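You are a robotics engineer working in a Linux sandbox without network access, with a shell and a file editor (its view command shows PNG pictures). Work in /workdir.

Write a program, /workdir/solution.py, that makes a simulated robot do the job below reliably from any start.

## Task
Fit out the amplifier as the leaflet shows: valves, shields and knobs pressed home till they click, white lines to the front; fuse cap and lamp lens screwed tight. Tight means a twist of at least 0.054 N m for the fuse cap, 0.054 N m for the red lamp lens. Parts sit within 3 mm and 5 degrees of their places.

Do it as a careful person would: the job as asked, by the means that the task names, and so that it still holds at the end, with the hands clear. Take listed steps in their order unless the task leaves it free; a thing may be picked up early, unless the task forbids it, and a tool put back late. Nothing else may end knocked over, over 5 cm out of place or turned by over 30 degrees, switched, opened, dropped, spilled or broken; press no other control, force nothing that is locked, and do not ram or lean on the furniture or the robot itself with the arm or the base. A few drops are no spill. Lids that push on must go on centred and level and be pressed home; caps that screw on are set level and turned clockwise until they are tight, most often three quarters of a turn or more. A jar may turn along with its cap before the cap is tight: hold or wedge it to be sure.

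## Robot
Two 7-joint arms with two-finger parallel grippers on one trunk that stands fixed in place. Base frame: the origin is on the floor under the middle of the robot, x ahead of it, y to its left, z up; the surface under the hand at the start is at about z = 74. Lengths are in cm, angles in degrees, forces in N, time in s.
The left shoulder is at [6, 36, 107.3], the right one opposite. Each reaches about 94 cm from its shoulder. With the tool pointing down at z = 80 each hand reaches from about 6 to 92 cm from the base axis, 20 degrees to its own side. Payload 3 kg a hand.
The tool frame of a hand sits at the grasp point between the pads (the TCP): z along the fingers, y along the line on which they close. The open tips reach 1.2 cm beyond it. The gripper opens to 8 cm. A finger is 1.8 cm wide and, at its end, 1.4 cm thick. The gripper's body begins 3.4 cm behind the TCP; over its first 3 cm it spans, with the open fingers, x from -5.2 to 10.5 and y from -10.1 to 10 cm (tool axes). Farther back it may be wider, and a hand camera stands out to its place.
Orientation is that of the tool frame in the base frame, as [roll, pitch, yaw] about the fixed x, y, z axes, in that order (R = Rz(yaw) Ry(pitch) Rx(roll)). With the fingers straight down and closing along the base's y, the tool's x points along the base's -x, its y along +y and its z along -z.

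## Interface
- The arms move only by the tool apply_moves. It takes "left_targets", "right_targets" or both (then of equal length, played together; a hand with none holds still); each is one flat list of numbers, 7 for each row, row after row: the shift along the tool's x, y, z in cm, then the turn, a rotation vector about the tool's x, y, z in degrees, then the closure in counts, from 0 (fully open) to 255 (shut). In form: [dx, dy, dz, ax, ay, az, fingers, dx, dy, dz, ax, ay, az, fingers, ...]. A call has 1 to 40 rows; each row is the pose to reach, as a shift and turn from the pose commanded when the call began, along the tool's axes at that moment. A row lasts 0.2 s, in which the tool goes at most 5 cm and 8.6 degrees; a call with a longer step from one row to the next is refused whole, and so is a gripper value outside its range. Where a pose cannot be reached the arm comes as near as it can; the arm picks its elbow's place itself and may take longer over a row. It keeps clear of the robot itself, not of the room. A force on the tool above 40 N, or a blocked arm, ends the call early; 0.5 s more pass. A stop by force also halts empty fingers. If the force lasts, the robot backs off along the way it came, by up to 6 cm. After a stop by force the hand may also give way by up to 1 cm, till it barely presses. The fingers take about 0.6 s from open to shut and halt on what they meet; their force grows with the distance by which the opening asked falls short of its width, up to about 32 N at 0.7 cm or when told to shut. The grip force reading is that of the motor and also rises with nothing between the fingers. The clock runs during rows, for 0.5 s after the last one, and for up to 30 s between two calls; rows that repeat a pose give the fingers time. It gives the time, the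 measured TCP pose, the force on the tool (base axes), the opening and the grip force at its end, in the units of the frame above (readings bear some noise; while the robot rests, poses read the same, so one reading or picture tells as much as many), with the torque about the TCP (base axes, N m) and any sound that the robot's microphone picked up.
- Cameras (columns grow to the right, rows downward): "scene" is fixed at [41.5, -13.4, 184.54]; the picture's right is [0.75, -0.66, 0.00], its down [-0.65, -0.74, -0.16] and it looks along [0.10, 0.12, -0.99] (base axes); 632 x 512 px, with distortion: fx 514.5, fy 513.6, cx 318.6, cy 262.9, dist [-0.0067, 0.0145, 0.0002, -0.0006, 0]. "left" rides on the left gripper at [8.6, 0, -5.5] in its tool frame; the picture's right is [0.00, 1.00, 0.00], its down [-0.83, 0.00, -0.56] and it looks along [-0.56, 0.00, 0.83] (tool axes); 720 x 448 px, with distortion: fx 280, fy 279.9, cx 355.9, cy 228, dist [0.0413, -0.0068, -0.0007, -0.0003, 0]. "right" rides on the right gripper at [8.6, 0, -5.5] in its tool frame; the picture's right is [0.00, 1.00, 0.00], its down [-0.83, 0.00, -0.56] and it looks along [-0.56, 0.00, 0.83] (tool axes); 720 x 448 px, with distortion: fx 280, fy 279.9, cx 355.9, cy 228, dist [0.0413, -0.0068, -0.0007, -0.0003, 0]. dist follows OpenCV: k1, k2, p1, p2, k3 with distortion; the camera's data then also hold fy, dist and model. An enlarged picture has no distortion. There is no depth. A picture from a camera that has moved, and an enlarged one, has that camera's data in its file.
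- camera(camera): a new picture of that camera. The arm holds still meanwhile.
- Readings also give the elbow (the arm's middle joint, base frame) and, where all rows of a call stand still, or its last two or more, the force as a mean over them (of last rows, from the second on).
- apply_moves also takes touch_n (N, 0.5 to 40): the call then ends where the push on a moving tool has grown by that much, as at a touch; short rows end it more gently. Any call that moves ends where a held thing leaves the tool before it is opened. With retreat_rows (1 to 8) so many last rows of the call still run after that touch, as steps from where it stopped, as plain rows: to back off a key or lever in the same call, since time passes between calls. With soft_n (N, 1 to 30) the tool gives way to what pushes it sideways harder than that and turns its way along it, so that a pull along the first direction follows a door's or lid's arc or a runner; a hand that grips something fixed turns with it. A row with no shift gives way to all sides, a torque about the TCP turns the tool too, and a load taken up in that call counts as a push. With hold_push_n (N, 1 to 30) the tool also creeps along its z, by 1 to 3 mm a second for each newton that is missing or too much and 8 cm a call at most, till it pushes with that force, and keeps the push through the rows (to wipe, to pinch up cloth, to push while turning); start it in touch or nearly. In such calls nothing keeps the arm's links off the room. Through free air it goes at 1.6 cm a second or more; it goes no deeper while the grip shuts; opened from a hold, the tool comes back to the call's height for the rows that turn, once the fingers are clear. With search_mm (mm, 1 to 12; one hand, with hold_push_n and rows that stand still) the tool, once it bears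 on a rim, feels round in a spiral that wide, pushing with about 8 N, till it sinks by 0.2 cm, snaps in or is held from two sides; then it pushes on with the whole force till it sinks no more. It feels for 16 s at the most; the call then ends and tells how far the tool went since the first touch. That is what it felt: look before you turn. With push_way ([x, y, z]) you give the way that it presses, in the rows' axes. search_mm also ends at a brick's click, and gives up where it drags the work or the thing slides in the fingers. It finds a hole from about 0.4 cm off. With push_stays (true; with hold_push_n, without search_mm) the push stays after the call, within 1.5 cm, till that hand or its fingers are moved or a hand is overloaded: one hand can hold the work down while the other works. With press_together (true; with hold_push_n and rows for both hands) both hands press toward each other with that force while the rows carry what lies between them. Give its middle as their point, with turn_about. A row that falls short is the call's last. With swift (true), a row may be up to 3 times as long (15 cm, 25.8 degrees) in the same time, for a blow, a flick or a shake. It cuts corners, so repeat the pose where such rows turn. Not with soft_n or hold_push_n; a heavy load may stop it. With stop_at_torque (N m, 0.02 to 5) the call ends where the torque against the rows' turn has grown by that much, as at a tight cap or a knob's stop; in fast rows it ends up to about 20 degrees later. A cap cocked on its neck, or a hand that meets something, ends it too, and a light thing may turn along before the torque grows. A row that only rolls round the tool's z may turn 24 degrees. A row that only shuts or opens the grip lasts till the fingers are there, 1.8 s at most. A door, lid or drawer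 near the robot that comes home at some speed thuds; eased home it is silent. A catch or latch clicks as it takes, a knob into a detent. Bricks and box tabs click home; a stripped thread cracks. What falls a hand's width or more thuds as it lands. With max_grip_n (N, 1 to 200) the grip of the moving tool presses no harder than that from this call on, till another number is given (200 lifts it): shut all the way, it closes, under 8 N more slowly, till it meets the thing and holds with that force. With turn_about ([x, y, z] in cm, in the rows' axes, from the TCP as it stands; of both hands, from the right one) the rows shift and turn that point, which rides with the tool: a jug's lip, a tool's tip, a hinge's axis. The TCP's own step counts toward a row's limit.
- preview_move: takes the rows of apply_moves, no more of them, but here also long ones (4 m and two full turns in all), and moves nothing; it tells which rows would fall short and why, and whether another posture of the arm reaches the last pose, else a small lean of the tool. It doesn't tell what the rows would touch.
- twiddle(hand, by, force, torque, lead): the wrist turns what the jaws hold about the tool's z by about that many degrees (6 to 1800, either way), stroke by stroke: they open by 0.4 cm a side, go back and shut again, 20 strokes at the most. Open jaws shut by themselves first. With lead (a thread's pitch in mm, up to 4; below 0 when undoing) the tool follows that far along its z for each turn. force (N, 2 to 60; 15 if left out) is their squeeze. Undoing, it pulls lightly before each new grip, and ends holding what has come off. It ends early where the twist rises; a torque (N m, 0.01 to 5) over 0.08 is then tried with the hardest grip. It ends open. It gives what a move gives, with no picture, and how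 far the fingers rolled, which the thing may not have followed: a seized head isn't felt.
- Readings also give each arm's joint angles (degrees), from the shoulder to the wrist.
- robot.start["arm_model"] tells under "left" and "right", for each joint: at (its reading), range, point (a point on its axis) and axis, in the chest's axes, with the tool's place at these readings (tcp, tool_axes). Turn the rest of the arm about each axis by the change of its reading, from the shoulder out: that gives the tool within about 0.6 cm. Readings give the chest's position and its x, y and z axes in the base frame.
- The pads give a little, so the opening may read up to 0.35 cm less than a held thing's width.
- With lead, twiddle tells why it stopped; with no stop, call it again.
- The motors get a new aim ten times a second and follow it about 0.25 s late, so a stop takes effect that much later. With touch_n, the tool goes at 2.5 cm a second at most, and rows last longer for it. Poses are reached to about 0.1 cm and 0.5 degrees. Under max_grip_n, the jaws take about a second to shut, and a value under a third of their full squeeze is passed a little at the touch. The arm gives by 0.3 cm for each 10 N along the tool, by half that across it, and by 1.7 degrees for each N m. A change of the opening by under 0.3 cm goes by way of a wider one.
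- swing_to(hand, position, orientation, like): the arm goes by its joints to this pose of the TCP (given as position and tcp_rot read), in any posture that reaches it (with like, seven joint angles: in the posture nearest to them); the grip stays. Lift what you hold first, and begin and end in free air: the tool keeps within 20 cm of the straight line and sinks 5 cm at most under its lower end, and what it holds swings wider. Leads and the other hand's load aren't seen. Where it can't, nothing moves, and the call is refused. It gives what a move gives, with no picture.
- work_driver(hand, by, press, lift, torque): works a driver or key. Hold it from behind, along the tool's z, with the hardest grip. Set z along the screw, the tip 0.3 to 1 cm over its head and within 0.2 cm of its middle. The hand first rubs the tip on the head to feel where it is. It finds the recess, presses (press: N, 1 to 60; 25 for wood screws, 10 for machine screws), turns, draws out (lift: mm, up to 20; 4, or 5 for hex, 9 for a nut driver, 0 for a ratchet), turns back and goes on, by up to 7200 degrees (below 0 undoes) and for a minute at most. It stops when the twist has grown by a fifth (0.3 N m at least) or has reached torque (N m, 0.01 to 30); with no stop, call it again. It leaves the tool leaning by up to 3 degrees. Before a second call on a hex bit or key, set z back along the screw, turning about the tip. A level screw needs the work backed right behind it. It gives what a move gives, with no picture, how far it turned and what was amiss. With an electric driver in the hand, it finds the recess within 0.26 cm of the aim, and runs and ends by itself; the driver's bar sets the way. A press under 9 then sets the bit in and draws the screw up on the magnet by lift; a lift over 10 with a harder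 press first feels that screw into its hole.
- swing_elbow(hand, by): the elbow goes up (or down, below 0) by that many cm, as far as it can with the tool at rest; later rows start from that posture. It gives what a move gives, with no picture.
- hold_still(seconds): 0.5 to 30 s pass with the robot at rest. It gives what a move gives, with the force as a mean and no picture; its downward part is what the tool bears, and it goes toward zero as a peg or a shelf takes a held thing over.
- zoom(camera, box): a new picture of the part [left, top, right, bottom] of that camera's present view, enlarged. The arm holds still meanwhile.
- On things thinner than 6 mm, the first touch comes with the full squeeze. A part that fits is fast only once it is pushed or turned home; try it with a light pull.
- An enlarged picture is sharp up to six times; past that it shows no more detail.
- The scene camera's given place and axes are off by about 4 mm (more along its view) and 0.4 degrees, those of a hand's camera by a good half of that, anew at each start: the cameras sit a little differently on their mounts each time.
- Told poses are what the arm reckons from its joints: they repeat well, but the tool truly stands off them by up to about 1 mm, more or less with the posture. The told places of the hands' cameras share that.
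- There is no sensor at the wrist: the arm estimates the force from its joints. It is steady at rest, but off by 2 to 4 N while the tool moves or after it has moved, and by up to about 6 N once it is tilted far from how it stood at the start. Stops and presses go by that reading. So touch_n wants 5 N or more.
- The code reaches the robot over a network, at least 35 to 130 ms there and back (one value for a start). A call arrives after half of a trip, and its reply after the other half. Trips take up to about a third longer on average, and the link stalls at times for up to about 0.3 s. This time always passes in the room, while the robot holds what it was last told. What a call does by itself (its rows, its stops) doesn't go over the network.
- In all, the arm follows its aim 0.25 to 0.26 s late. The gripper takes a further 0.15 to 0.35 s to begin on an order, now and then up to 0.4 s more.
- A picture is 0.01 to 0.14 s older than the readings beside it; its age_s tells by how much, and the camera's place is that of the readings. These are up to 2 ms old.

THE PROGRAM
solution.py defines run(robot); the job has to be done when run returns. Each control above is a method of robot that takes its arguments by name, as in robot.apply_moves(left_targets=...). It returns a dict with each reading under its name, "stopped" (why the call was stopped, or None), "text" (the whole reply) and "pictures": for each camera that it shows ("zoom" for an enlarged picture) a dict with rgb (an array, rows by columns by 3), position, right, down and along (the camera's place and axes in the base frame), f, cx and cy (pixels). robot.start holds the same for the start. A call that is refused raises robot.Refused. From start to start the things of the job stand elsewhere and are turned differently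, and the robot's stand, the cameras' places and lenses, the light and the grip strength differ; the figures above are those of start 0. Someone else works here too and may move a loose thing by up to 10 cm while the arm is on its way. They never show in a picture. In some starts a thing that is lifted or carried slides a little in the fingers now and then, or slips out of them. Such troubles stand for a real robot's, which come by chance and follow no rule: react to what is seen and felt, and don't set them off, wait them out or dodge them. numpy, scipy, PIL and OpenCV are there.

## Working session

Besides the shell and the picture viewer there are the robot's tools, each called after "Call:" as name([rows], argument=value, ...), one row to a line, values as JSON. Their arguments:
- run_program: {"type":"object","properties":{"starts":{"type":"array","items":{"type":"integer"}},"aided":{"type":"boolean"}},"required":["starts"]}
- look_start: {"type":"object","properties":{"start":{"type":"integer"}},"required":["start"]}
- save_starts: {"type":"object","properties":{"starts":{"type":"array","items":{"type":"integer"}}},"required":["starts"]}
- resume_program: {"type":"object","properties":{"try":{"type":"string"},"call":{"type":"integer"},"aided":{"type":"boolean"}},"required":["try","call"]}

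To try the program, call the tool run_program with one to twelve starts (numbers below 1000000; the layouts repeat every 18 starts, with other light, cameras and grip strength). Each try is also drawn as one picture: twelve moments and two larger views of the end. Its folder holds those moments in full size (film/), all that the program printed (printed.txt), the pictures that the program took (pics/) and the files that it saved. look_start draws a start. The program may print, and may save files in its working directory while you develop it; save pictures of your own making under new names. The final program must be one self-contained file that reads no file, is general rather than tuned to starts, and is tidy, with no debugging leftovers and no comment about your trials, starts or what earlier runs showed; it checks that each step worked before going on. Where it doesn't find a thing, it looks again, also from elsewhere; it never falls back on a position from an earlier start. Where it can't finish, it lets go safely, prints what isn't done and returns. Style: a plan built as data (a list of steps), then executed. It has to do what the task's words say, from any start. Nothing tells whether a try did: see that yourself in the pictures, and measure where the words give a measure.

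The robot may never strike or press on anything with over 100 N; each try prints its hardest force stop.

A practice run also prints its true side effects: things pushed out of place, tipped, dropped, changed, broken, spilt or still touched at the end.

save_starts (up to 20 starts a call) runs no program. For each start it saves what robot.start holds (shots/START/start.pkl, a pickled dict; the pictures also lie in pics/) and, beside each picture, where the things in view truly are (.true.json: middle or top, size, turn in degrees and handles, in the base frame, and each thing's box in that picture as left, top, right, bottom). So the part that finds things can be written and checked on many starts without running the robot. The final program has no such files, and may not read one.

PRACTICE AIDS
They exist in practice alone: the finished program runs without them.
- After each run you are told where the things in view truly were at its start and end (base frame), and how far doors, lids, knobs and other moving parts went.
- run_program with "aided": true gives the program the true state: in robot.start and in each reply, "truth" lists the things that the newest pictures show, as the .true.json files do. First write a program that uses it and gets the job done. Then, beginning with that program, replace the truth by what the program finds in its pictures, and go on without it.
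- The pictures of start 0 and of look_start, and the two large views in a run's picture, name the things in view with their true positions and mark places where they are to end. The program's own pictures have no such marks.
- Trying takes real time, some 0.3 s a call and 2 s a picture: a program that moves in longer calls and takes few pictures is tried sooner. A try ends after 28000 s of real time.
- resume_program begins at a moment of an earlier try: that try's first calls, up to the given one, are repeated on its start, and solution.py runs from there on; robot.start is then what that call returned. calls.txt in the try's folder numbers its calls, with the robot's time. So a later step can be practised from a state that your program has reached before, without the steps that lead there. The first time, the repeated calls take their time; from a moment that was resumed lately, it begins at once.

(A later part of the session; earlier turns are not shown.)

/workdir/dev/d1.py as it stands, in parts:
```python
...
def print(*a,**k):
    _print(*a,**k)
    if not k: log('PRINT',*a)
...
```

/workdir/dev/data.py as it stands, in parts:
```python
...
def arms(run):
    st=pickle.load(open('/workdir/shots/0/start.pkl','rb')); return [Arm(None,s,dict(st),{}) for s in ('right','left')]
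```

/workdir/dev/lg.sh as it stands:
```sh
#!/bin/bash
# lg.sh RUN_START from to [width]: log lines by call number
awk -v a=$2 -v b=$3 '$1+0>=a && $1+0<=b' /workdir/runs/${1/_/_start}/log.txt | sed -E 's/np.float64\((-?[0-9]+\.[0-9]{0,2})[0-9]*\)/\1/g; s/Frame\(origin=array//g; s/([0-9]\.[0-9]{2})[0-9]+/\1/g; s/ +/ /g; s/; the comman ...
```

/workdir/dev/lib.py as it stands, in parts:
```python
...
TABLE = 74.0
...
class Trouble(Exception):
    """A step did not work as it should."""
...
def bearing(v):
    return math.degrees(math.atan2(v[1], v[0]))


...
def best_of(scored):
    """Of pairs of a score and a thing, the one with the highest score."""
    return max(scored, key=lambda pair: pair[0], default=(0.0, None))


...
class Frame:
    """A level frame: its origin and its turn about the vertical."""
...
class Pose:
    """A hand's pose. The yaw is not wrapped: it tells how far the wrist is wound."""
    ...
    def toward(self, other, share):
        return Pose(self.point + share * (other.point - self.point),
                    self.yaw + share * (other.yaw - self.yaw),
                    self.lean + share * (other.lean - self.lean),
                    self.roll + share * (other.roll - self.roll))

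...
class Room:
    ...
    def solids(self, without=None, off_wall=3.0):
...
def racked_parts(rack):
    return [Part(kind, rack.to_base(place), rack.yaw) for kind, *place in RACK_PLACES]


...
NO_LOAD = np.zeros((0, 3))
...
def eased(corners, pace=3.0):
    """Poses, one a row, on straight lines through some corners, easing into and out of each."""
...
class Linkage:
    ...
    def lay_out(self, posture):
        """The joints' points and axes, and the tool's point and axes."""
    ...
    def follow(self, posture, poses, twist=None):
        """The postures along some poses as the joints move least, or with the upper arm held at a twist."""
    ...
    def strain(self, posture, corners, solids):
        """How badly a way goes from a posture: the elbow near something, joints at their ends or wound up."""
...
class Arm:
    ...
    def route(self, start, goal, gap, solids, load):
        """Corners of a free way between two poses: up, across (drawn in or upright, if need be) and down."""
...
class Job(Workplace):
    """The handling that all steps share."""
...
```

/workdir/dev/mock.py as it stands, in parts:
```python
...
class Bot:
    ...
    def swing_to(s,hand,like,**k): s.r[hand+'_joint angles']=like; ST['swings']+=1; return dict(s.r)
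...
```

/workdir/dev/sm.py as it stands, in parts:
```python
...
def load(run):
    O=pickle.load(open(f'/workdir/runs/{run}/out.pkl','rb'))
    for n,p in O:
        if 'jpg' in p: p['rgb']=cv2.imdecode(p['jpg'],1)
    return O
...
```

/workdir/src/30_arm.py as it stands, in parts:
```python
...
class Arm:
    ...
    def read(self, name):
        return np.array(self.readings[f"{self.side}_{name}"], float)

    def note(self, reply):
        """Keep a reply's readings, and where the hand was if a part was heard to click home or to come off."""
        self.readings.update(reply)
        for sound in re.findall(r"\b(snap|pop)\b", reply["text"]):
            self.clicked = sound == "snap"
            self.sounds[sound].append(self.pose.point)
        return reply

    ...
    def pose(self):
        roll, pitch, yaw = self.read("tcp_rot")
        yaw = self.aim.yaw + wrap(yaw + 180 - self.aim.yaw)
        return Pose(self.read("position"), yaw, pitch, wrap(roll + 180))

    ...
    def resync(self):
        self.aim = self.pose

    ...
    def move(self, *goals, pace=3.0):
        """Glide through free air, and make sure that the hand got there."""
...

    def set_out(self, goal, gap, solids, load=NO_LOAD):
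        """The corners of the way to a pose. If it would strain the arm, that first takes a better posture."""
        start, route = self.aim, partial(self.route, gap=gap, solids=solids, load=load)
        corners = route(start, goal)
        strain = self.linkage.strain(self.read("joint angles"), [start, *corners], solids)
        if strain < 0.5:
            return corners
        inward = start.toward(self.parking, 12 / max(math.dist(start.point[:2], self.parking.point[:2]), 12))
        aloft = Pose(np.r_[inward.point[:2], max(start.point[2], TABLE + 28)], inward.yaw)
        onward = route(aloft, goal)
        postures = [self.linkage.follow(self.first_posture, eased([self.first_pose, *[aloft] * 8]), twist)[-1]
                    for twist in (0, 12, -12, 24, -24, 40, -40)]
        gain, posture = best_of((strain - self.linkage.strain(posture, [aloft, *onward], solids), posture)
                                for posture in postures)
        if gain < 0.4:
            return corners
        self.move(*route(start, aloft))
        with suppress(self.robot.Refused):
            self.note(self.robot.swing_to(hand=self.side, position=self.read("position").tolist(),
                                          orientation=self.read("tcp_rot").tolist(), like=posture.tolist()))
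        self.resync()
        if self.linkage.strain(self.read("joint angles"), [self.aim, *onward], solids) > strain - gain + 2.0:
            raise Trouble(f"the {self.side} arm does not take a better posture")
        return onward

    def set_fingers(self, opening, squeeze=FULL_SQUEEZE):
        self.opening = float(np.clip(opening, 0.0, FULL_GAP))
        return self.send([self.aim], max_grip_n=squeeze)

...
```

```bash
cd /workdir && for s in 902 904 907 45 910 913; do echo "== $s"; dev/lg.sh 029_$s 76 1200 150 | grep -E "FETCH|RAISE|PRINT|T hover|TURN|TUG|REPLAN|pop|thud" | grep -v "PRINT Trouble" | sed -E 's/ t=[0-9]+//; s/roll -?0 //' ; done | cut -c1-130 | head -150
```

```text
== 902
86 RAISE dropped
138 FETCH preamp valve left m2.3 [67.83 27.8 75.8 ] turn 19 yaw 64>45 lean 0 open 3.0 tilt 0>0 -> [65.35 18.04 79.7 ]
163 T hover inhand [-0.05 -0.01 -0.86] dyaw -48 tilt 0 | vs [-0.05 0.06] foot 8.8 turn -3
189 TURN -2.88 True [([65.4, 18.0, 82.3], -3, 0)]
213 TURN -3.09 True [([65.4, 18.0, 82.3], -3, 0)]
241 TURN -0.12 True [([65.4, 18.0, 82.3], 0, 0)]
241 FETCH preamp valve left m2.2 [75.14 31.24 75.1 ] turn 19 yaw -76>-95 lean -10 open 3.0 tilt 0>0 -> [65.36 12.64 79.7 ]
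255 ! ['heard: thud']
258 RAISE dropped
309 FETCH preamp valve left m1.9 [81.77 33.48 75.1 ] turn 19 yaw -81>-100 lean -5 open 3.0 tilt 0>0 -> [65.36 12.64 79.7 ]
334 T hover inhand [ 0.04 -0. -1.03] dyaw 101 tilt 1 | vs [ 0.04 -0.04] foot 8.9 turn 1
359 TURN 0.69 True [([65.4, 12.6, 82.4], 1, 0)]
359 FETCH preamp valve left m1.6 [73.89 28.97 77.08] turn 223 yaw -98>-90 lean -32 open 5.5 tilt 92>90 -> [43.93 25.33 75.05]
398 FETCH preamp valve left m1.4 [43.87 24.96 75.05] turn -88 yaw 92>30 lean -45 open 3.0 tilt 90>0 -> [65.38 7.24 79.7 ]
416 RAISE dropped
527 FETCH preamp valve left m1.9 [55.03 13.57 80.88] turn 214 yaw -146>-180 lean -3 roll -12 open 3.0 tilt 92>90 -> [41.27 27.97 7
558 FETCH preamp valve left m1.0 [41.35 28.12 75.17] turn -180 yaw 0>15 lean -45 open 3.0 tilt 91>0 -> [65.38 7.24 79.7 ]
580 T hover inhand [ 0.56 0.06 -1.16] dyaw -22 tilt 0 | vs [ 0.02 -0.04] foot 8.9 turn -7
606 TURN -6.38 True [([65.4, 7.2, 82.3], -7, 0)]
617 ! ['heard: pop']
635 TURN 0.31 True [([65.4, 7.2, 82.3], 0, 0)]
636 PRINT All parts are fitted.
== 904
76 FETCH shield right m2.2 [ 75.35 -27.05 74. ] turn 0 yaw -45>215 lean -10 open 3.8 tilt 0>0 -> [70.43 8.01 79.85]
98 RAISE dropped
169 FETCH shield left m2.3 [65.88 -4.54 79.59] turn 0 yaw 0>0 lean 0 open 3.8 tilt 0>0 -> [70.4 8.05 79.79]
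191 T hover inhand [-0.08 0.01 -1.98] dyaw 169 tilt 0 | vs [-0.1 0.05] foot 12.8 turn 169
211 FETCH shield right m2.2 [ 80.75 -39.95 74. ] turn 0 yaw 120>145 lean -5 open 3.8 tilt 0>0 -> [70.42 2.61 79.85]
232 RAISE dropped
301 FETCH shield right m2.2 [ 73.1 -42.35 74. ] turn 0 yaw 0>145 lean -5 open 3.8 tilt 0>0 -> [70.42 2.61 79.85]
316 T hover inhand [-0.07 -0.02 -2.08] dyaw 1 tilt 1 | vs [ 0.08 -0.01] foot 12.8 turn 146
337 FETCH knob right m2.3 [ 78.8 -34.25 74. ] turn -30 yaw 165>195 lean 0 open 3.0 tilt 0>0 -> [64.13 8.01 79.95]
357 RAISE dropped
430 FETCH knob left m2.0 [ 65.37 -12.13 80.64] turn 226 yaw -25>-90 lean 0 open 3.0 tilt 90>90 -> [48.21 3.99 75.04]
466 FETCH knob right m2.3 [ 55.85 -28.55 74. ] turn -36 yaw -76>-40 lean 0 open 3.0 tilt 0>0 -> [64.13 8.01 79.95]
472 REPLAN 3.02 0.1 [-23. 29. 28. 133. -33. 24. 108.]
472 FETCH knob right m2.3 [ 55.97 -28.51 74. ] turn -13 yaw 182>195 lean 0 open 3.0 tilt 0>0 -> [64.13 8.01 79.95]
497 T hover inhand [-0.18 -0.05 -0.62] dyaw 164 tilt 0 | vs [0.17 0.09] foot 8.4 turn -1
519 ! ['heard: pop']
526 TURN -0.75 False [([64.1, 8.0, 80.7], -1, 0)]
552 TURN -0.25 True [([64.1, 8.0, 80.7], 0, 0)]
552 FETCH knob right m2.3 [ 66.2 -38.75 74. ] turn 17 yaw 52>35 lean 0 open 3.0 tilt 0>0 -> [64.12 3.31 79.95]
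569 ! ['heard: thud']
572 RAISE dropped
646 FETCH knob right m2.3 [ 74.45 -36.05 74. ] turn -14 yaw 21>35 lean 0 open 3.0 tilt 0>0 -> [64.12 3.31 79.95]
666 T hover inhand [-0.13 0.08 -0.55] dyaw -33 tilt 1 | vs [-0.12 -0.01] foot 8.5 turn 2
694 TURN 1.74 True [([64.1, 3.3, 80.7], 2, 0)]
695 PRINT All parts are fitted.
== 907
92 RAISE dropped
162 FETCH fuse right m1.3 [56.55 1.86 79.86] turn 163 yaw 107>180 lean -1 open 4.8 tilt 89>90 -> [ 42.44 -42.93 74.26]
209 FETCH fuse right m1.5 [ 40.86 -42.98 74.3 ] turn -180 yaw 0>90 lean -40 open 1.5 tilt 89>0 -> [ 59.14 -15.22 80.3 ]
227 T hover inhand [ 1.33 0.07 -1.65] dyaw -16 tilt 178 | vs [-0.04 0.12] foot 9.3 turn 74
254 FETCH fuse cap right m2.1 [ 83. -31.55 74. ] turn 0 yaw 165>0 lean -10 open 2.7 tilt 0>0 -> [ 59.14 -15.22 81.2 ]
265 ! ['heard: thud']
268 RAISE dropped
341 FETCH fuse cap right m1.7 [ 63. -33. 74.9] turn 59 yaw 58>-90 lean -29 roll -9 open 2.7 tilt 90>90 -> [ 44.04 -43.93 74.86]
378 FETCH fuse cap right m1.5 [ 44.04 -41.93 75.07] turn 90 yaw 90>0 lean 30 open 2.7 tilt 95>15 -> [ 44.3 -42.93 74.2 ]
413 FETCH fuse cap right m1.6 [ 44.23 -42.87 76. ] turn 0 yaw 0>60 lean -45 open 2.7 tilt 180>105 -> [ 43.56 -43.77 75.35]
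450 FETCH fuse cap right m1.6 [ 43.35 -44.37 74.9 ] turn -120 yaw 60>75 lean -40 open 2.7 tilt 89>15 -> [ 43.97 -43.18 74.2 ]
486 FETCH fuse cap right m2.3 [ 44.04 -43.57 74. ] turn -105 yaw -100>80 lean 0 open 2.7 tilt 0>0 -> [ 59.14 -15.22 81.2 ]
513 T hover inhand [ 0.08 0.05 -0.69] dyaw -128 tilt 1 | vs [-0.04 0.12] foot 10.0 turn -48
579 FETCH lamp lens right m2.1 [ 70.55 -36.65 74. ] turn 0 yaw 30>115 lean 0 open 2.6 tilt 0>0 -> [ 59.13 -10.52 80. ]
596 ! ['heard: thud']
599 RAISE dropped
670 FETCH lamp lens right m1.6 [ 61.34 -37.25 74.85] turn 216 yaw 34>0 lean -18 roll -9 open 2.6 tilt 90>90 -> [ 43.04 -42.93 74.8
682 RAISE the fingers did not close on it
740 FETCH lamp lens right m0.8 [ 61.28 -35.11 74.94] turn 444 yaw 84>0 lean 25 open 2.6 tilt 92>15 -> [ 44.3 -42.93 74.18]
775 FETCH lamp lens right m2.1 [ 44.1 -42.99 74. ] turn 0 yaw 0>115 lean 0 open 2.6 tilt 0>0 -> [ 59.13 -10.52 80. ]
795 T hover inhand [ 0.13 -0.02 -0.44] dyaw -45 tilt 0 | vs [-0.03 0.12] foot 8.8 turn 70
862 PRINT All parts are fitted.
== 45
93 RAISE dropped
158 FETCH preamp valve left m2.2 [67.75 38.06 75.1 ] turn -28 yaw -123>-95 lean -10 open 3.0 tilt 0>0 -> [65.42 23.1 79.7 ]
184 T hover inhand [ 0.03 0.03 -1.2 ] dyaw 95 tilt 0 | vs [-0.02 -0.1 ] foot 8.7 turn 0
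208 TURN -0.24 True [([65.4, 23.0, 82.3], 0, 0)]
208 FETCH fuse left m2.3 [57.91 43.41 74.3 ] turn -28 yaw -113>0 lean 0 open 1.5 tilt 0>0 -> [59.15 -5.11 80.3 ]
225 ! ['heard: thud']
228 RAISE dropped
301 FETCH fuse left m1.2 [58.81 39.41 74.3 ] turn 78 yaw -102>-135 lean -45 open 1.5 tilt 90>0 -> [59.15 -5.11 80.3 ]
327 T hover inhand [ 1.37 -0.05 -1.61] dyaw -86 tilt 179 | vs [-0.15 0.01] foot 9.3 turn 139
357 FETCH knob left m1.3 [47.15 -8.75 74. ] turn 9 yaw -26>-35 lean 0 open 3.0 tilt 0>0 -> [59.12 23.09 79.9 ]
375 ! ['heard: thud']
378 RAISE dropped
446 FETCH knob left m2.3 [48.73 -4.25 74. ] turn 9 yaw -26>-35 lean 0 open 3.0 tilt 0>0 -> [59.12 23.09 79.9 ]
462 RAISE the fingers did not close on it
564 FETCH knob left m1.5 [41.53 -7.17 74. ] turn 6 yaw -29>-35 lean 0 open 3.0 tilt 0>0 -> [59.12 23.09 79.9 ]
591 T hover inhand [-0.07 -0.05 -0.6 ] dyaw 33 tilt 0 | vs [-0.02 0.01] foot 8.3 turn -2
613 ! ['heard: pop']
618 TURN -1.25 False [([59.1, 23.0, 80.7], -1, 0)]
630 ! ['heard: pop']
647 TURN -4.07e-15 True [([59.1, 23.0, 80.7], 0, 0)]
647 FETCH lamp lens right m2.1 [ 45.8 -24.2 74. ] turn 0 yaw 0>65 lean 0 open 2.6 tilt 0>0 -> [59.11 -0.52 80.04]
668 RAISE dropped
771 FETCH fuse cap right m2.2 [47.15 -1.4 74. ] turn 0 yaw 0>0 lean 0 open 2.7 tilt 0>0 -> [ 44.07 -29.92 74. ]
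798 FETCH lamp lens right m1.3 [44.96 -0.82 75.76] turn 142 yaw 142>-90 lean 0 open 2.6 tilt 121>90 -> [ 44.06 -17.92 74.85]
832 FETCH lamp lens right m1.5 [ 44.03 -17.92 74.85] turn 268 yaw 88>105 lean -45 open 2.6 tilt 90>15 -> [ 44.13 -17.17 74.22]
867 FETCH lamp lens right m2.1 [ 44.18 -17.04 74. ] turn -75 yaw -60>65 lean 0 open 2.6 tilt 0>0 -> [59.11 -0.52 80.04]
955 PRINT All parts are fitted.
== 910
88 RAISE dropped
153 FETCH preamp valve right m1.9 [67.04 20.43 86.41] turn 0 yaw 60>0 lean 35 open 3.0 tilt 180>105 -> [ 51.69 -37.98 76.39]
166 RAISE the fingers did not close on it
232 FETCH preamp valve right m1.9 [67.03 20.46 85.96] turn 0 yaw 60>0 lean 35 open 3.0 tilt 180>105 -> [ 51.69 -37.98 76.39]
245 RAISE the fingers did not close on it
312 FETCH preamp valve left m1.5 [69.32 20.84 80.66] turn 27 yaw -153>-75 lean -35 open 3.0 tilt 90>0 -> [70.42 12.67 79.71]
333 T hover inhand [ 0.58 -0.04 -1.3 ] dyaw -158 tilt 1 | vs [-0.02 -0.07] foot 8.7 turn 127
361 TURN None False [([70.4, 12.6, 82.4], 127, 1)]
390 TURN None False [([70.4, 12.6, 82.3], -118, 0)]
425 TURN -3.60 True [([70.4, 12.6, 82.4], -4, 1)]
439 ! ['heard: pop']
459 TURN 0.22 True [([70.4, 12.6, 82.4], 0, 1)]
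459 FETCH rectifier left m2.1 [69.46 34.02 74.4 ] turn 11 yaw -9>-20 lean 15 open 3.9 tilt 0>0 -> [ 70.47 -10.03 79.71]
478 RAISE dropped
547 FETCH rectifier left m1.4 [50.82 29. 75.87] turn 213 yaw 33>-75 lean -40 open 3.9 tilt 92>0 -> [ 70.47 -10.03 79.71]
560 T hover inhand [ 0.08 -0.01 -2.53] dyaw -88 tilt 1 | vs [ 0.03 -0.07] foot 9.0 turn -163
592 TURN None False [([70.3, -10.1, 84.0], -163, 0)]
648 TURN -47.16 False [([70.5, -10.1, 84.3], -47, 1)]
683 TURN -0.35 True [([70.5, -10.1, 84.0], 0, 2)]
683 FETCH shield right m2.2 [ 75.2 -29. 74. ] turn 0 yaw -0>210 lean -10 open 3.8 tilt 0>0 -> [70.32 7.17 79.74]
704 RAISE dropped
777 FETCH shield right m2.2 [ 77.75 -19.4 74. ] turn 0 yaw 100>210 lean -10 open 3.8 tilt 0>0 -> [70.32 7.17 79.74]
798 T hover inhand [-0.05 -0.02 -2.14] dyaw -121 tilt 1 | vs [0.08 0.03] foot 12.7 turn 89
817 FETCH fuse cap right m1.9 [ 83.9 -35.15 74. ] turn 0 yaw 60>5 lean 20 open 2.7 tilt 0>0 -> [ 64.05 -10.25 81.14]
838 RAISE dropped
907 FETCH fuse cap right m1.8 [ 66.26 -35.3 74.9 ] turn 205 yaw 27>0 lean -18 roll 10 open 2.7 tilt 90>90 -> [ 48.12 -33.98 74.91]
946 FETCH fuse cap right m1.6 [ 48.12 -33.79 74.9 ] turn -180 yaw 180>0 lean 30 open 2.7 tilt 88>15 -> [ 49.38 -33.98 74.24]
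984 FETCH fuse cap right m2.2 [ 49.38 -34.05 74. ] turn 0 yaw 0>205 lean -5 open 2.7 tilt 0>0 -> [ 64.05 -10.25 81.14]
1010 T hover inhand [-0.1 -0.03 -0.62] dyaw -139 tilt 1 | vs [0.05 0.15] foot 10.2 turn 66
1099 PRINT All parts are fitted.
== 913
95 RAISE dropped
160 FETCH power valve left m2.3 [73.69 25.48 74.4 ] turn 8 yaw 8>0 lean 0 open 3.9 tilt 0>0 -> [65.35 -8.72 79.58]
185 T hover inhand [ 0.21 -0.06 -2.92] dyaw 0 tilt 1 | vs [ 0.25 -0.08] foot 9.1 turn 0
229 TURN -0.45 True [([65.5, -8.7, 84.8], 0, 0)]
229 FETCH fuse left m1.9 [57.76 17.04 74.3 ] turn 8 yaw -107>0 lean -15 open 1.5 tilt 0>0 -> [43.94 -5.07 73.88]
247 FETCH fuse right m2.3 [43.94 -5.07 73.88] turn 115 yaw 115>-0 lean 0 open 1.5 tilt 0>0 -> [ 59.08 -20.18 80.33]
265 ! ['heard: thud']
268 RAISE dropped
423 FETCH fuse right m1.9 [ 55.13 -10.79 74.44] turn 48 yaw 181>0 lean -8 open 4.8 tilt 92>90 -> [ 42.45 -48.07 74.18]
466 FETCH fuse right m1.5 [ 42.72 -48.22 74.3 ] turn -181 yaw -1>75 lean -45 open 1.5 tilt 90>0 -> [ 59.08 -20.18 80.33]
488 T hover inhand [ 1.18 -0.09 -1.49] dyaw -169 tilt 179 | vs [ 0.02 -0.12] foot 9.4 turn -94
518 FETCH shield right m2.3 [ 78.05 -37.4 74. ] turn 0 yaw 0>-0 lean 0 open 3.8 tilt 0>0 -> [65.39 8.02 79.83]
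536 ! ['heard: thud']
539 RAISE dropped
613 FETCH shield right m2.3 [ 71.45 -29.9 74. ] turn 0 yaw 25>-0 lean 0 open 3.8 tilt 0>0 -> [65.39 8.02 79.83]
637 T hover inhand [-0.17 -0.01 -2.02] dyaw -12 tilt 1 | vs [-0.19 -0.02] foot 12.8 turn -12
657 FETCH knob right m2.3 [ 58.7 -38.3 74. ] turn 24 yaw 99>75 lean 0 open 3.0 tilt 0>0 -> [59.09 -1.38 79.93]
660 REPLAN 3.01 0.0 [ 9. 28. -10. 130. 12. 23. -110.]
```

```bash
cd /workdir && export OMP_NUM_THREADS=1 OPENBLAS_NUM_THREADS=1 && cat src/27_room.py && cat > dev/t40.py <<'E'
import pickle,sys; sys.path.insert(0,'/workdir/dev')
from lib import *
np.set_printoptions(precision=1,suppress=True,linewidth=200)
S=pickle.load(open('/workdir/shots/915/start.pkl','rb'))
class R: start=S; Refused=Exception
j=Job(R); a=j.arms[1]; r=j.room
r.amp=Frame(np.array([66.02,-5.98,74.]),0.04); r.rack=Frame(np.array([59.94,19.92,74.]),11.12); r.leaflet=Frame(np.array([83.88,-2.39,74.]),13.); r.wall=Frame(np.array([65.97,53.52,74.]),.04)
r.parts=racked_parts(r.rack); solids=r.solids(off_wall=0)
for q in ([29,3,-1,123,0,54,68],[47,0,-22,127,0,54,25]):
    _,_,tcp,ax=a.linkage.lay_out(q); yaw=bearing(-ax[:,0]); aloft=Pose(tcp,yaw); print(aloft)
    onward=a.route(aloft,a.parking,8,solids,NO_LOAD); print('now',a.linkage.strain(q,[aloft,*onward],solids), a.linkage.follow(q,eased([aloft,*onward]))[-1])
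    for tw in (0,12,-12,24,-24,40,-40):
        p=a.linkage.follow(a.first_posture,eased([a.first_pose,*[aloft]*8]),tw)[-1]
        print(tw,p,'%.2f'%a.linkage.strain(p,[aloft,*onward],solids),a.linkage.follow(p,eased([aloft,*onward]))[-1], a.linkage.lay_out(p)[0][3])
E
python3 dev/t40.py
```

```text
# ---------------------------------------------------------------- what stands on the table

RACK_TOP = 1.8
RACK_PLACES = ([(PREAMP, a, 0.0, 1.1) for a in (0.0, 7.0, 14.0)]
               + [(POWER, a, 6.0, 0.4) for a in (5.8, 12.8)]
               + [(RECTIFIER, -1.2, 6.0, 0.4), (FUSE, -4.2, 0.0, 0.3)])
RACK_MIDDLE, RACK_HALF = (5.8, 3.0), (11.5, 5.6)

# Middle of the top (x, y, z), half length, half width and corner radius.
AMP_SOLIDS = ([((0, 0, DECK), 9.4, 16.8, 0), ((6.6, 0, 10.3), 0, 0, 1.75),
               ((6.5, 8.5, 11.0), 1.3, 3.3, 0), ((6.5, 8.5, 10.4), 2.5, 2.5, 0),
               ((6.5, -9.5, 12.0), 1.3, 4.2, 0), ((6.5, -9.5, 11.3), 2.5, 3.3, 0),
               ((FRONT_ROW, PILOT_LAMP, 7.4), 0, 0, 0.55),
               ((FRONT_ROW, FUSE_HOLDER, 7.8), 0, 0, 0.6), ((FRONT_ROW, FUSE_HOLDER, 7.1), 0, 0, 0.9)]
              + [((VALVE_ROW, y, 7.1), 0, 0, 1.5) for y in PREAMP_SOCKETS + OCTAL_SOCKETS]
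              + [((FRONT_ROW, y, 7.0), 0, 0, 0.3) for y in SHAFTS])
AMPLE_ROOM = 1.5
# Till it is seen, the wall on the left is taken to stand as near as the shoulder lets it.
NEAREST_WALL = Frame(np.array([60.0, 52.0, TABLE]))


@dataclass(frozen=True)
class Solid:
    """An upright block with rounded corners; its frame lies in the middle of its top."""
    frame: Frame
    half_x: float
    half_y: float
    radius: float

    def distance(self, points):
        local = self.frame.from_base(points)
        over = np.abs(local[..., :2]) - (self.half_x, self.half_y)
        side = np.linalg.norm(np.maximum(over, 0), axis=-1) + np.minimum(over.max(-1), 0) - self.radius
        outside = np.hypot(np.maximum(side, 0), np.maximum(local[..., 2], 0))
        return outside + np.minimum(np.maximum(side, local[..., 2]), 0)


@dataclass(eq=False)
class Part:
    """A part and its pose. At a turn of 0 its white line faces the robot; it tilts as a hand leans."""
    kind: Kind
    foot: np.ndarray
    turn: float = 0.0
    tilt: float = 0.0
    fitted: bool = False

    @property
    def axes(self):
        return about_z(self.turn) @ about_y(-self.tilt)

    @property
    def middle(self):
        return self.to_base(UP * self.kind.height / 2)

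    @property
    def top(self):
        return self.to_base(UP * self.kind.height)

    @property
    def upright(self):
        return self.tilt < 1

    @property
    def lying(self):
        return 30 < self.tilt < 150

    @property
    def solid(self):
        top = Frame(np.r_[self.middle[:2], self.shape()[:, 2].max()], self.turn)
        length = self.kind.height / 2 * abs(math.sin(math.radians(self.tilt)))
        return Solid(top, max(length - 0.7 * self.kind.radius, 0.0), 0, self.kind.radius)

    def shape(self, margin=0.0):
        return self.to_base(drum(self.kind.radius + margin, -margin, self.kind.height + margin))

    def to_base(self, points):
        return np.asarray(points, float) @ self.axes.T + self.foot

    def from_base(self, points):
        return (np.asarray(points, float) - self.foot) @ self.axes

    def moved(self, shift, turn=0.0, tilt=0.0):
        """The same part, shifted, and turned and tilted about its middle."""
        part = replace(self, turn=self.turn + turn, tilt=self.tilt + tilt)
        return replace(part, foot=part.foot + self.middle - part.middle + shift)

    def reversed(self):
        return self.moved(0, 180, 180 - 2 * self.tilt)

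    def resting(self, floor):
        return self.moved(UP * (floor - self.shape()[:, 2].min()))

    def take_pose(self, other):
        self.foot, self.turn, self.tilt = other.foot, other.turn, other.tilt

    def among(self, parts, within):
        return any(part.kind is self.kind and math.dist(part.middle, self.middle) < within for part in parts)


@dataclass
class Room:
    amp: Frame = None
    rack: Frame = None
    leaflet: Frame = None
    wall: Frame = NEAREST_WALL
    parts: list = field(default_factory=list)
    clutter: list = field(default_factory=list)

    def loose(self):
        return [part for part in self.parts if not part.fitted]

    def bases(self):
        """The solids that parts may rest on, beside the table."""
        return [Solid(self.amp.at(*AMP_SOLIDS[0][0]), *AMP_SOLIDS[0][1:]),
                Solid(self.rack.at(*RACK_MIDDLE, RACK_TOP), *RACK_HALF, 0)]

    def floor(self, points):
        """The height of what lies under some points."""
        return np.max([np.where(base.distance(points * (1, 1, 0)) < 0, base.frame.origin[2], TABLE)
                       for base in self.bases()], 0)

    def admits(self, part):
        """Whether a further part can be at a pose."""
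        top = part.solid.frame.origin
        return not part.among(self.parts, 1.8 * part.kind.radius) and all(s.distance(top) > 0 for s in self.solids())

    def shift_bases(self, amp, rack):
        """Note new places of the amplifier and the rack, and of the parts on them."""
        for base, old, new in zip(self.bases(), (self.amp, self.rack), (amp, rack)):
            for part in self.parts:
                if base.distance(part.middle * (1, 1, 0)) < 0:
                    part.foot, part.turn = new.to_base(old.from_base(part.foot)), part.turn + new.yaw - old.yaw
        self.amp, self.rack = amp, rack

    def solids(self, without=None, off_wall=3.0):
        solids = [Solid(self.wall.at(0, 20, 100), 120, 20 + off_wall, 0)] if self.wall else []
        if self.amp is None:
            return solids + [Solid(Frame(np.array([70.0, 0.0, TABLE + 18])), 40, 60, 0)]
        solids += [Solid(self.amp.at(*top), *plan) for top, *plan in AMP_SOLIDS]
        solids += [part.solid for part in self.parts if part is not without]
        if self.rack:
            solids.append(self.bases()[1])
        if self.leaflet:
            solids += [Solid(self.leaflet.at(10 + 0.5 * (z - 2), 0, z), 10, 21.2, 0)
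                       for z in (2, 4, 6, 9, 12, 16, 20, 24, 28)]
        return solids + self.clutter


def clearance(centres, radii, solids):
    """For each row of balls, the least room that is left to the table and to the solids."""
    room = np.minimum(centres[..., 2] - radii - TABLE, AMPLE_ROOM)
    low = centres[..., 2] - radii - AMPLE_ROOM
    for solid in solids:
        x, y, top = solid.frame.origin
        span = math.hypot(solid.half_x, solid.half_y) + solid.radius + AMPLE_ROOM + radii
        near = (low < top) & (np.abs(centres[..., 0] - x) < span) & (np.abs(centres[..., 1] - y) < span)
        rows, columns = np.nonzero(near)
        room[near] = np.minimum(room[near], solid.distance(centres[near]) - radii[columns])
    return room.min(-1)
Pose(point=array([ 54.2,  10.4, 101.8]), yaw=40.00827341985796, lean=0.0, roll=0.0)
now 3.508978480925485 [ 22.5 -36.  -13.8 156.7  -9.5  58.9  16.2]
0 [ 28.   3.   0. 123.  -0.  54.  68.] 3.23 [ 21.7 -35.9 -13.  156.7  -8.9  58.8  15.7] [ 14.7  31.4 138.4]
12 [ 16.1   3.1  12.  123.   -0.8  54.   68.6] 0.00 [ 12.  -35.1  -3.5 156.9  -2.4  58.3  10.4] [ 14.9  31.7 138.4]
-12 [ 39.9   3.1 -12.  123.    0.8  54.   67.4] 6.64 [ 31.4 -37.7 -22.4 156.4 -15.6  60.1  21.2] [ 14.6  31.1 138.4]
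24 [  4.2   3.3  24.  123.   -1.7  54.   69.2] 0.00 [  2.5 -35.2   5.8 156.8   3.9  58.3   5.2] [ 15.   32.  138.4]
-24 [ 51.7   3.3 -24.  123.    1.6  54.   66.8] 10.54 [ 40.6 -40.5 -31.1 156.  -22.3  62.1  26.8] [ 14.4  30.8 138.4]
40 [-11.5   3.9  40.  123.   -3.1  54.1  70.2] 0.00 [ -9.1 -36.6  17.1 156.6  11.7  59.3  -1.3] [ 15.3  32.5 138.4]
-40 [ 67.5   3.9 -40.  123.    3.1  54.1  65.8] 15.71 [ 51.5 -45.6 -40.8 155.2 -30.8  65.9  34. ] [ 14.1  30.2 138.4]
Pose(point=array([ 53.4,  13.9, 101.5]), yaw=0.01310199907110553, lean=0.0, roll=0.0)
now 7.641563044995163 [ 34.1 -38.4 -25.  156.3 -17.5  60.6  22.8]
0 [ 25.   -0.5   0.  127.8  -0.   52.7  25. ] 1.55 [ 16.8 -35.4  -8.2 156.8  -5.6  58.5  13. ] [ 13.2  32.6 139. ]
12 [ 13.   -0.5  12.  127.8   0.1  52.7  24.9] 0.00 [  7.  -35.1   1.3 156.9   0.9  58.2   7.7] [ 13.2  32.6 139. ]
-12 [ 37.   -0.5 -12.  127.8  -0.1  52.7  25.1] 4.87 [ 26.4 -36.6 -17.6 156.6 -12.1  59.3  18.4] [ 13.3  32.7 139. ]
24 [  1.   -0.5  24.  127.8   0.3  52.7  24.8] 0.00 [ -2.5 -35.6  10.7 156.8   7.3  58.6   2.4] [ 13.2  32.5 139. ]
-24 [ 49.   -0.5 -24.  127.8  -0.3  52.7  25.2] 8.29 [ 35.6 -38.8 -26.4 156.2 -18.6  60.9  23.7] [ 13.3  32.7 139. ]
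40 [-15.1  -0.6  40.  127.8   0.5  52.7  24.6] 0.00 [-14.2 -37.6  22.1 156.4  15.3  60.   -4.2] [ 13.1  32.5 139. ]
-40 [ 65.1  -0.6 -40.  127.8  -0.5  52.7  25.4] 13.19 [ 46.3 -42.9 -36.3 155.6 -26.7  63.9  30.5] [ 13.3  32.8 139. ]
```

```bash
cd /workdir && export OMP_NUM_THREADS=1 OPENBLAS_NUM_THREADS=1 && cat dev/ed.py
cd dev && python3 - <<'E'
import re
p='/workdir/src/30_arm.py'; s=open(p).read()
a=s.index('    def set_out('); b=s.index('    def set_fingers(')
s=s[:a]+'''    def set_out(self, goal, gap, solids, load=NO_LOAD):
        """The corners of the way to a pose. If it would strain the arm, that first takes a better posture."""
        route, strain_of = partial(self.route, gap=gap, solids=solids, load=load), self.linkage.strain
        bearable = 0.5
        for _ in range(4):
            start = self.aim
            corners = route(start, goal)
            strain = strain_of(self.read("joint angles"), [start, *corners], solids)
            if strain < bearable:
                return corners
            inward = start.toward(self.parking, 12 / max(math.dist(start.point[:2], self.parking.point[:2]), 12))
            aloft = Pose(np.r_[inward.point[:2], max(start.point[2], TABLE + 28)], inward.yaw)
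            onward = [aloft, *route(aloft, goal)]
            postures = [self.linkage.follow(self.first_posture, eased([self.first_pose, *[aloft] * 8]), twist)[-1]
                        for twist in (0, 12, -12, 24, -24, 40, -40)]
            gain, posture = best_of((strain - strain_of(posture, onward, solids), posture) for posture in postures)
            if gain < 0.4:
                return corners
            self.move(*route(start, aloft))
            with suppress(self.robot.Refused):
                self.note(self.robot.swing_to(hand=self.side, position=self.read("position").tolist(),
                                              orientation=self.read("tcp_rot").tolist(), like=posture.tolist()))
            self.resync()
            bearable = strain - gain + 1.0
        raise Trouble(f"the {self.side} arm does not take a better posture")

'''+s[b:]
open(p,'w').write(s)
E
cd ..; cat src/29_stray.py; grep -h "EXAMINE" runs/02[469]_*/log.txt | sed -E 's/np.float64\((-?[0-9]+\.[0-9]{0,2})[0-9]*\)/\1/g' | grep -E "=> (0\.[7-9]|1\.)" | grep -E "tilt (8|9)[0-9] \[\(" | sed -E 's/.*=> //; s/ +/ /g' | sort -k2 | cut -c1-110 | head -60
```

```text
def sub(f,a,b):
    f='/workdir/'+f; s=open(f).read(); assert s.count(a)==1,(f,s.count(a),a); open(f,'w').write(s.replace(a,b,1))
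def cut(f,a,z,b=''):
    "replace from a up to (not including) z"
    f='/workdir/'+f; s=open(f).read(); i=s.index(a); j=s.index(z,i+1) if z else len(s); open(f,'w').write(s[:i]+b+s[j:])


# ---------------------------------------------------------------- seeing parts that have strayed

# Colours, as in View.colours.
HOLE, BLACK, DARK, GLASS, STEEL, WHITE = ((shade, 0, 0) for shade in (-2.3, -1.6, -1.3, -0.9, 0.1, 0.45))
NICKEL, RED, CREAM = (-0.3, 0.08, 0.12), (-0.65, 1.6, 0.06), (0.1, 0.16, 0.48)


def valve_looks(radius, pin_ring, neck, low, high, top):
    """A valve's glass, its getter, its plate between two mica discs, and its pins."""
    shoulder = top - 0.93 * radius
    return [(GLASS, np.vstack([drum(radius, neck, neck), dome(radius, shoulder, top)])),
            (DARK, dome(0.94 * radius, shoulder, top - 0.06)),
            (DARK, drum(0.57 * radius, low + 0.05, high - 0.05)),
            *((NICKEL, drum(0.86 * radius, z - 0.05, z + 0.05)) for z in (low, high)),
            *((NICKEL, drum(0.09 * pin_ring, 0.1, min(neck, 1.25)) + way * pin_ring)
              for way in heading(np.arange(10.0, 360, 60)))]


def octal_base(colour):
    return [(colour, drum(0.4, 0, 1.25)), (colour, drum(1.63, 1.25, 3.8))]


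# Each kind of part as convex pieces with their colours.
LOOKS = {
    PREAMP: valve_looks(1.05, 0.6, 0.68, 1.55, 3.45, 5.27),
    POWER: valve_looks(1.5, 0.88, 3.8, 4.6, 8.15, 10.2) + octal_base(BLACK),
    RECTIFIER: valve_looks(1.5, 0.88, 3.8, 4.6, 6.9, 8.6) + octal_base(RED),
    SHIELD: [(STEEL, drum(1.45, 0, 5.7)), (DARK, drum(1.3, 0, 0)), (NICKEL, drum(1.35, 5.7, 5.8)),
             (BLACK, drum(0.7, 5.8, 5.8))],
    FUSE: [(WHITE, drum(0.3, 0.72, 2.48)), (STEEL, drum(0.32, 0, 0.72)), (STEEL, drum(0.32, 2.48, 3.2))],
    CAP: [(BLACK, drum(0.9, 0, 2.0)), (HOLE, drum(0.65, 0, 0))],
    LENS: [(NICKEL, drum(0.85, 0, 1.0)), (DARK, drum(0.62, 0, 0)), (RED, dome(0.78, 1.0, 2.0))],
    KNOB: [(CREAM, drum(1.0, 0.2, 1.6)), (CREAM, drum(1.15, 0, 0.2)), (GLASS, drum(0.35, 0, 0)),
           (DARK, drum(0.88, 1.6, 1.6))],
}
# How well each kind matches its looks where it is plainly seen.
PLAIN_MATCH = {PREAMP: 0.37, POWER: 0.43, RECTIFIER: 0.44, SHIELD: 0.49, FUSE: 0.57, CAP: 0.68, LENS: 0.58, KNOB: 0.6}


def paint(view, part, floor, cells, pitch):
    """How a part would look on a level patch through its middle: its colours and its cover."""
    image = np.zeros((2 * cells + 1, 2 * cells + 1, 4), np.float32)
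    middle, eye_height = part.middle, part.from_base(view.eye)[2]
    for colour, piece in sorted(LOOKS[part.kind], reverse=True,
                                key=lambda look: (look[0] is GLASS, abs(look[1][:, 2].mean() - eye_height))):
        rays = np.maximum(part.to_base(piece), (-np.inf, -np.inf, floor)) - view.eye
        flat = view.eye + rays * (middle[2] - view.eye[2]) / rays[:, 2:] - middle
        corners = ((flat[:, 1::-1] / pitch + cells) * 16).astype(np.int32)
        cv2.fillConvexPoly(image, cv2.convexHull(corners), (*colour, 1), shift=4)
    return image


def edge_ways(image, faint):
    """The ways in which an image's edges run, as vectors at twice their angle and up to 1 long."""
    a, b = np.gradient(cv2.GaussianBlur(image, (0, 0), 1.2), axis=(0, 1))
    ways = np.dstack([(a * a - b * b).sum(-1), 2 * (a * b).sum(-1)])
    return ways / ((a * a + b * b).sum(-1, keepdims=True) + faint ** 2)


def match(views, part, room, reach):
    """A score, about 1 for a plain sight, and the part shifted level to where the views show it best."""
    def slide(image, pattern):
        return cv2.matchTemplate(np.float32(image), np.float32(pattern), cv2.TM_CCORR)

    kind, scores = part.kind, 0
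    pitch = max(kind.radius / 14, 0.045)
    cells, more = round((0.75 * math.hypot(kind.height, 2 * kind.radius) + 0.3) / pitch), round(reach / pitch)
    points = grid((cells + more) * pitch, (cells + more) * pitch, pitch) + part.middle
    floor = min(room.floor(part.middle), part.middle[2])
    for view in views:
        model, seen = paint(view, part, floor, cells, pitch), view.sample(view.colours, points)
        edges, cover, hues = edge_ways(model, 0.12), model[..., 3:] / (model[..., 3].sum() + 1), model[..., :3]
        misfit = slide((seen ** 2).sum(-1), cover) - 2 * slide(seen, cover * hues) + (cover * hues ** 2).sum()
        scores += slide(edge_ways(seen, 0.03), edges) / (np.linalg.norm(edges, axis=-1).sum() + 1) - 0.15 * misfit
    cell = np.unravel_index(scores.argmax(), scores.shape)
    return scores[cell] / len(views) / PLAIN_MATCH[kind], part.moved((*(np.subtract(cell, more) * pitch), 0))


def refine(views, part, room, strides):
    """Climb from a pose of a part to the nearest one that fits the views best."""
    score, part = match(views, part, room, 0.4)
    steps = [(0, 5, 0), (0, 0, 5), (0.3, 0, 0)] if part.lying else [(0.3, 0, 0)]
    for stride, (rise, turn, tilt) in product(strides, steps):
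        tries = [part.moved(UP * rise * by, turn * by, tilt * by) for by in (stride, -stride)]
        score, part = best_of([(score, part)] + [match(views, one, room, 0.2 + 0.2 * stride) for one in tries])
    return score, part


def find_part(views, guess, room):
    """A score and the pose of a part that stands or lies near a guess and is none of those known."""
    def likeliest(scored, count):
        ranked = sorted(scored, key=lambda pair: -pair[0])
        return list(islice((pair for pair in ranked if room.admits(pair[1])), count))

    attitudes = [(0, 0), (0, 180)] + [(turn, 90) for turn in range(0, 360, 12)]
    floors = np.unique(room.floor(guess.middle + grid(2.0, 2.0, 2.0)))
    poses = [guess] + [guess.moved(0, turn, tilt - guess.tilt).resting(floor)
                       for (turn, tilt), floor in product(attitudes, floors)]
    rough = likeliest((match(views, pose, room, 2.2) for pose in poses), 4)
    better = likeliest((refine(views, part, room, (2, 1, 0.5)) for _, part in rough), 1)
    return best_of(likeliest((refine(views, either, room, (1, 1, 0.5, 0.25))
                              for _, part in better for either in (part, part.reversed())), 1))


def spot_changes(before, after, kind, room, explained):
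    """Places where two sets of the same views differ as by such a part, but for some shapes."""
    points = np.dstack([WIDE_MAP[..., :2], room.floor(WIDE_MAP) + kind.radius])
    layers = []
    for old, new in zip(before, after):
        change = cv2.GaussianBlur(new.sample(new.colours, points) - old.sample(old.colours, points), (0, 0), 1)
        change -= np.median((new.colours - old.colours)[::4, ::4], (0, 1))
        layer = np.clip((np.linalg.norm(change, axis=-1) - 0.13) / 0.3, 0, 1)
        layer *= new.sample(new.unhidden(explained), points) == 1
        layers.append(cv2.GaussianBlur(layer, (0, 0), 0.5 * kind.radius / MAP_PITCH))
    scores, found = np.sort(layers, 0)[-4:].mean(0), []
    while len(found) < 12 and scores.max() > 0.2:
        cell = np.unravel_index(scores.argmax(), scores.shape)
        blobs = cv2.connectedComponents(np.uint8(scores > 0.4 * scores[cell]))[1]
        near = np.linalg.norm((points - points[cell])[..., :2], axis=-1) < kind.height + kind.radius
        blob = near & (blobs == blobs[cell])
        found.append((float(scores[cell]), points[blob].mean(0)))
        scores[cv2.dilate(np.uint8(blob), np.ones((9, 9), np.uint8)) > 0] = 0
    return found
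1.12 fuse c[ 43.85 -43.51 74.92] turn -120 tilt 89 [([43.9, -43.5, 74.9], 60, 90)]
1.14 fuse c[ 44.04 -42.93 74.98] turn 90 tilt 95 [([44.1, -42.9, 74.9], 92, 88)]
1.07 fuse c[ 49.09 -38.11 74.98] turn -105 tilt 85 [([49.1, -38.1, 74.9], 165, 88)]
1.12 fuse c[ 49.12 -33.79 74.94] turn -180 tilt 88 [([49.3, -33.8, 74.9], 3, 88)]
1.04 fuse c[ 62.49 -33.86 74.9 ] turn 59 tilt 90 [([62.5, -33.9, 74.9], -120, 88)]
1.02 fuse c[ 67.16 -34.87 74.9 ] turn 205 tilt 90 [([67.3, -34.8, 74.9], 27, 88)]
0.95 fuse[ 42.46 -42.97 74.33] turn -180 tilt 89 [([42.5, -42.9, 74.3], 0, 90)]
1.00 fuse[ 44.32 -48.25 74.3 ] turn -181 tilt 90 [([44.3, -48.3, 74.3], -180, 90)]
0.94 fuse[ 54.06 -11.98 74.37] turn 48 tilt 92 [([54.0, -12.0, 74.3], 49, 90)]
0.98 fuse[58.08 1.39 79.9 ] turn 163 tilt 89 [([58.1, 1.3, 79.9], 162, 90)]
0.93 fuse[58.49 37.84 74.3 ] turn 78 tilt 90 [([58.5, 37.8, 74.3], -101, 90)]
1.01 fuse[60.13 6.39 79.88] turn 155 tilt 90 [([60.1, 6.3, 79.9], -26, 90)]
0.85 knob[ 65.92 -11.55 80.64] turn 226 tilt 90 [([65.9, -11.5, 80.6], -43, 88)]
1.05 knob[ 66.93 -29.2 75.08] turn 94 tilt 88 [([66.9, -29.2, 75.0], -85, 88)]
1.10 knob[49.01 4.29 75.05] turn -180 tilt 90 [([49.0, 4.3, 75.0], -90, 88)]
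1.18 power [33.15 16.74 75.94] turn 72 tilt 95 [([33.2, 16.9, 75.6], 65, 93)]
1.13 power [43.94 23.94 75.72] turn 45 tilt 92 [([44.0, 24.0, 75.6], -136, 92)]
1.08 power [44.05 24.26 75.72] turn -132 tilt 92 [([44.1, 24.1, 75.6], 44, 92)]
1.18 power [44.22 5.79 75.61] turn -180 tilt 91 [([44.1, 5.8, 75.6], 179, 92)]
1.02 power [55.95 20.98 77.41] turn 328 tilt 91 [([56.0, 20.9, 77.4], -31, 92)]
1.23 power [62.72 40.04 75.83] turn 193 tilt 94 [([62.8, 40.0, 75.6], -166, 93)]
0.74 power [68.54 1.25 81.1 ] turn 255 tilt 90 [([68.5, 1.2, 81.2], -102, 92), ([65.2, 1.3, 84.9], -6, 3)]
0.72 power [68.56 1.18 81.21] turn 253 tilt 91 [([68.5, 1.1, 81.2], -103, 92), ([65.1, 1.3, 84.9], -7, 3)]
0.71 power [68.6 1.22 81.21] turn 256 tilt 91 [([68.6, 1.1, 81.2], -101, 92), ([65.1, 1.3, 84.9], -4, 3)]
0.70 power [68.65 1.32 81.32] turn 255 tilt 92 [([68.6, 1.1, 81.2], -101, 92), ([65.2, 1.3, 84.9], -4, 3)]
1.11 preamp[43.66 21.07 75.11] turn 177 tilt 91 [([43.6, 21.1, 75.0], 0, 91)]
1.04 preamp[43.77 27.61 75.05] turn -88 tilt 90 [([43.7, 27.5, 75.0], 93, 91)]
0.91 preamp[44. 28.13 75.11] turn -180 tilt 91 [([44.0, 28.2, 75.0], 0, 91)]
0.75 preamp[57.22 15.05 80.77] turn 214 tilt 92 [([57.2, 15.1, 80.6], 36, 91)]
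0.74 preamp[63.05 28.85 75.05] turn 316 tilt 90 [([63.1, 28.8, 75.0], -45, 91)]
0.82 preamp[63.65 5.91 80.79] turn 329 tilt 92 [([65.4, 7.6, 82.4], 1, 1), ([63.6, 5.9, 80.6], 153, 91)]
0.77 preamp[65.74 33.84 75.11] turn 181 tilt 89 [([65.7, 33.9, 75.0], 2, 90)]
0.96 preamp[66.57 30.09 75.05] turn 190 tilt 90 [([66.5, 30.0, 75.0], -171, 91)]
0.77 preamp[66.95 19.56 80.72] turn 26 tilt 89 [([67.0, 19.6, 80.6], 27, 91)]
0.79 preamp[66.96 19.6 80.66] turn 27 tilt 90 [([67.0, 19.6, 80.6], 27, 91)]
0.81 preamp[66.96 19.63 80.66] turn 27 tilt 90 [([67.0, 19.6, 80.6], 27, 91)]
1.06 preamp[75.82 30.79 76.96] turn 223 tilt 92 [([75.8, 30.8, 76.8], 46, 91)]
1.29 preamp[81.74 35.91 76.91] turn 258 tilt 91 [([81.7, 35.9, 76.8], 81, 91)]
1.15 rectif[49.2 28.06 75.78] turn 226 tilt 94 [([49.1, 28.0, 75.6], 56, 94)]
1.17 rectif[54.42 31.34 75.69] turn 213 tilt 92 [([54.3, 31.2, 75.6], 80, 92)]
1.00 rectif[68.3 34.45 77.67] turn 260 tilt 95 [([68.3, 34.4, 77.4], 93, 95)]
0.92 shield[ 50.71 -50.57 75.45] turn 344 tilt 90 [([50.9, -50.5, 75.5], 163, 90)]
0.94 shield[ 67.66 -24.5 75.51] turn 360 tilt 89 [([67.8, -24.5, 75.5], -180, 90)]
0.96 shield[58.56 14.6 75.45] turn 130 tilt 90 [([58.6, 14.7, 75.5], -50, 90)]
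```

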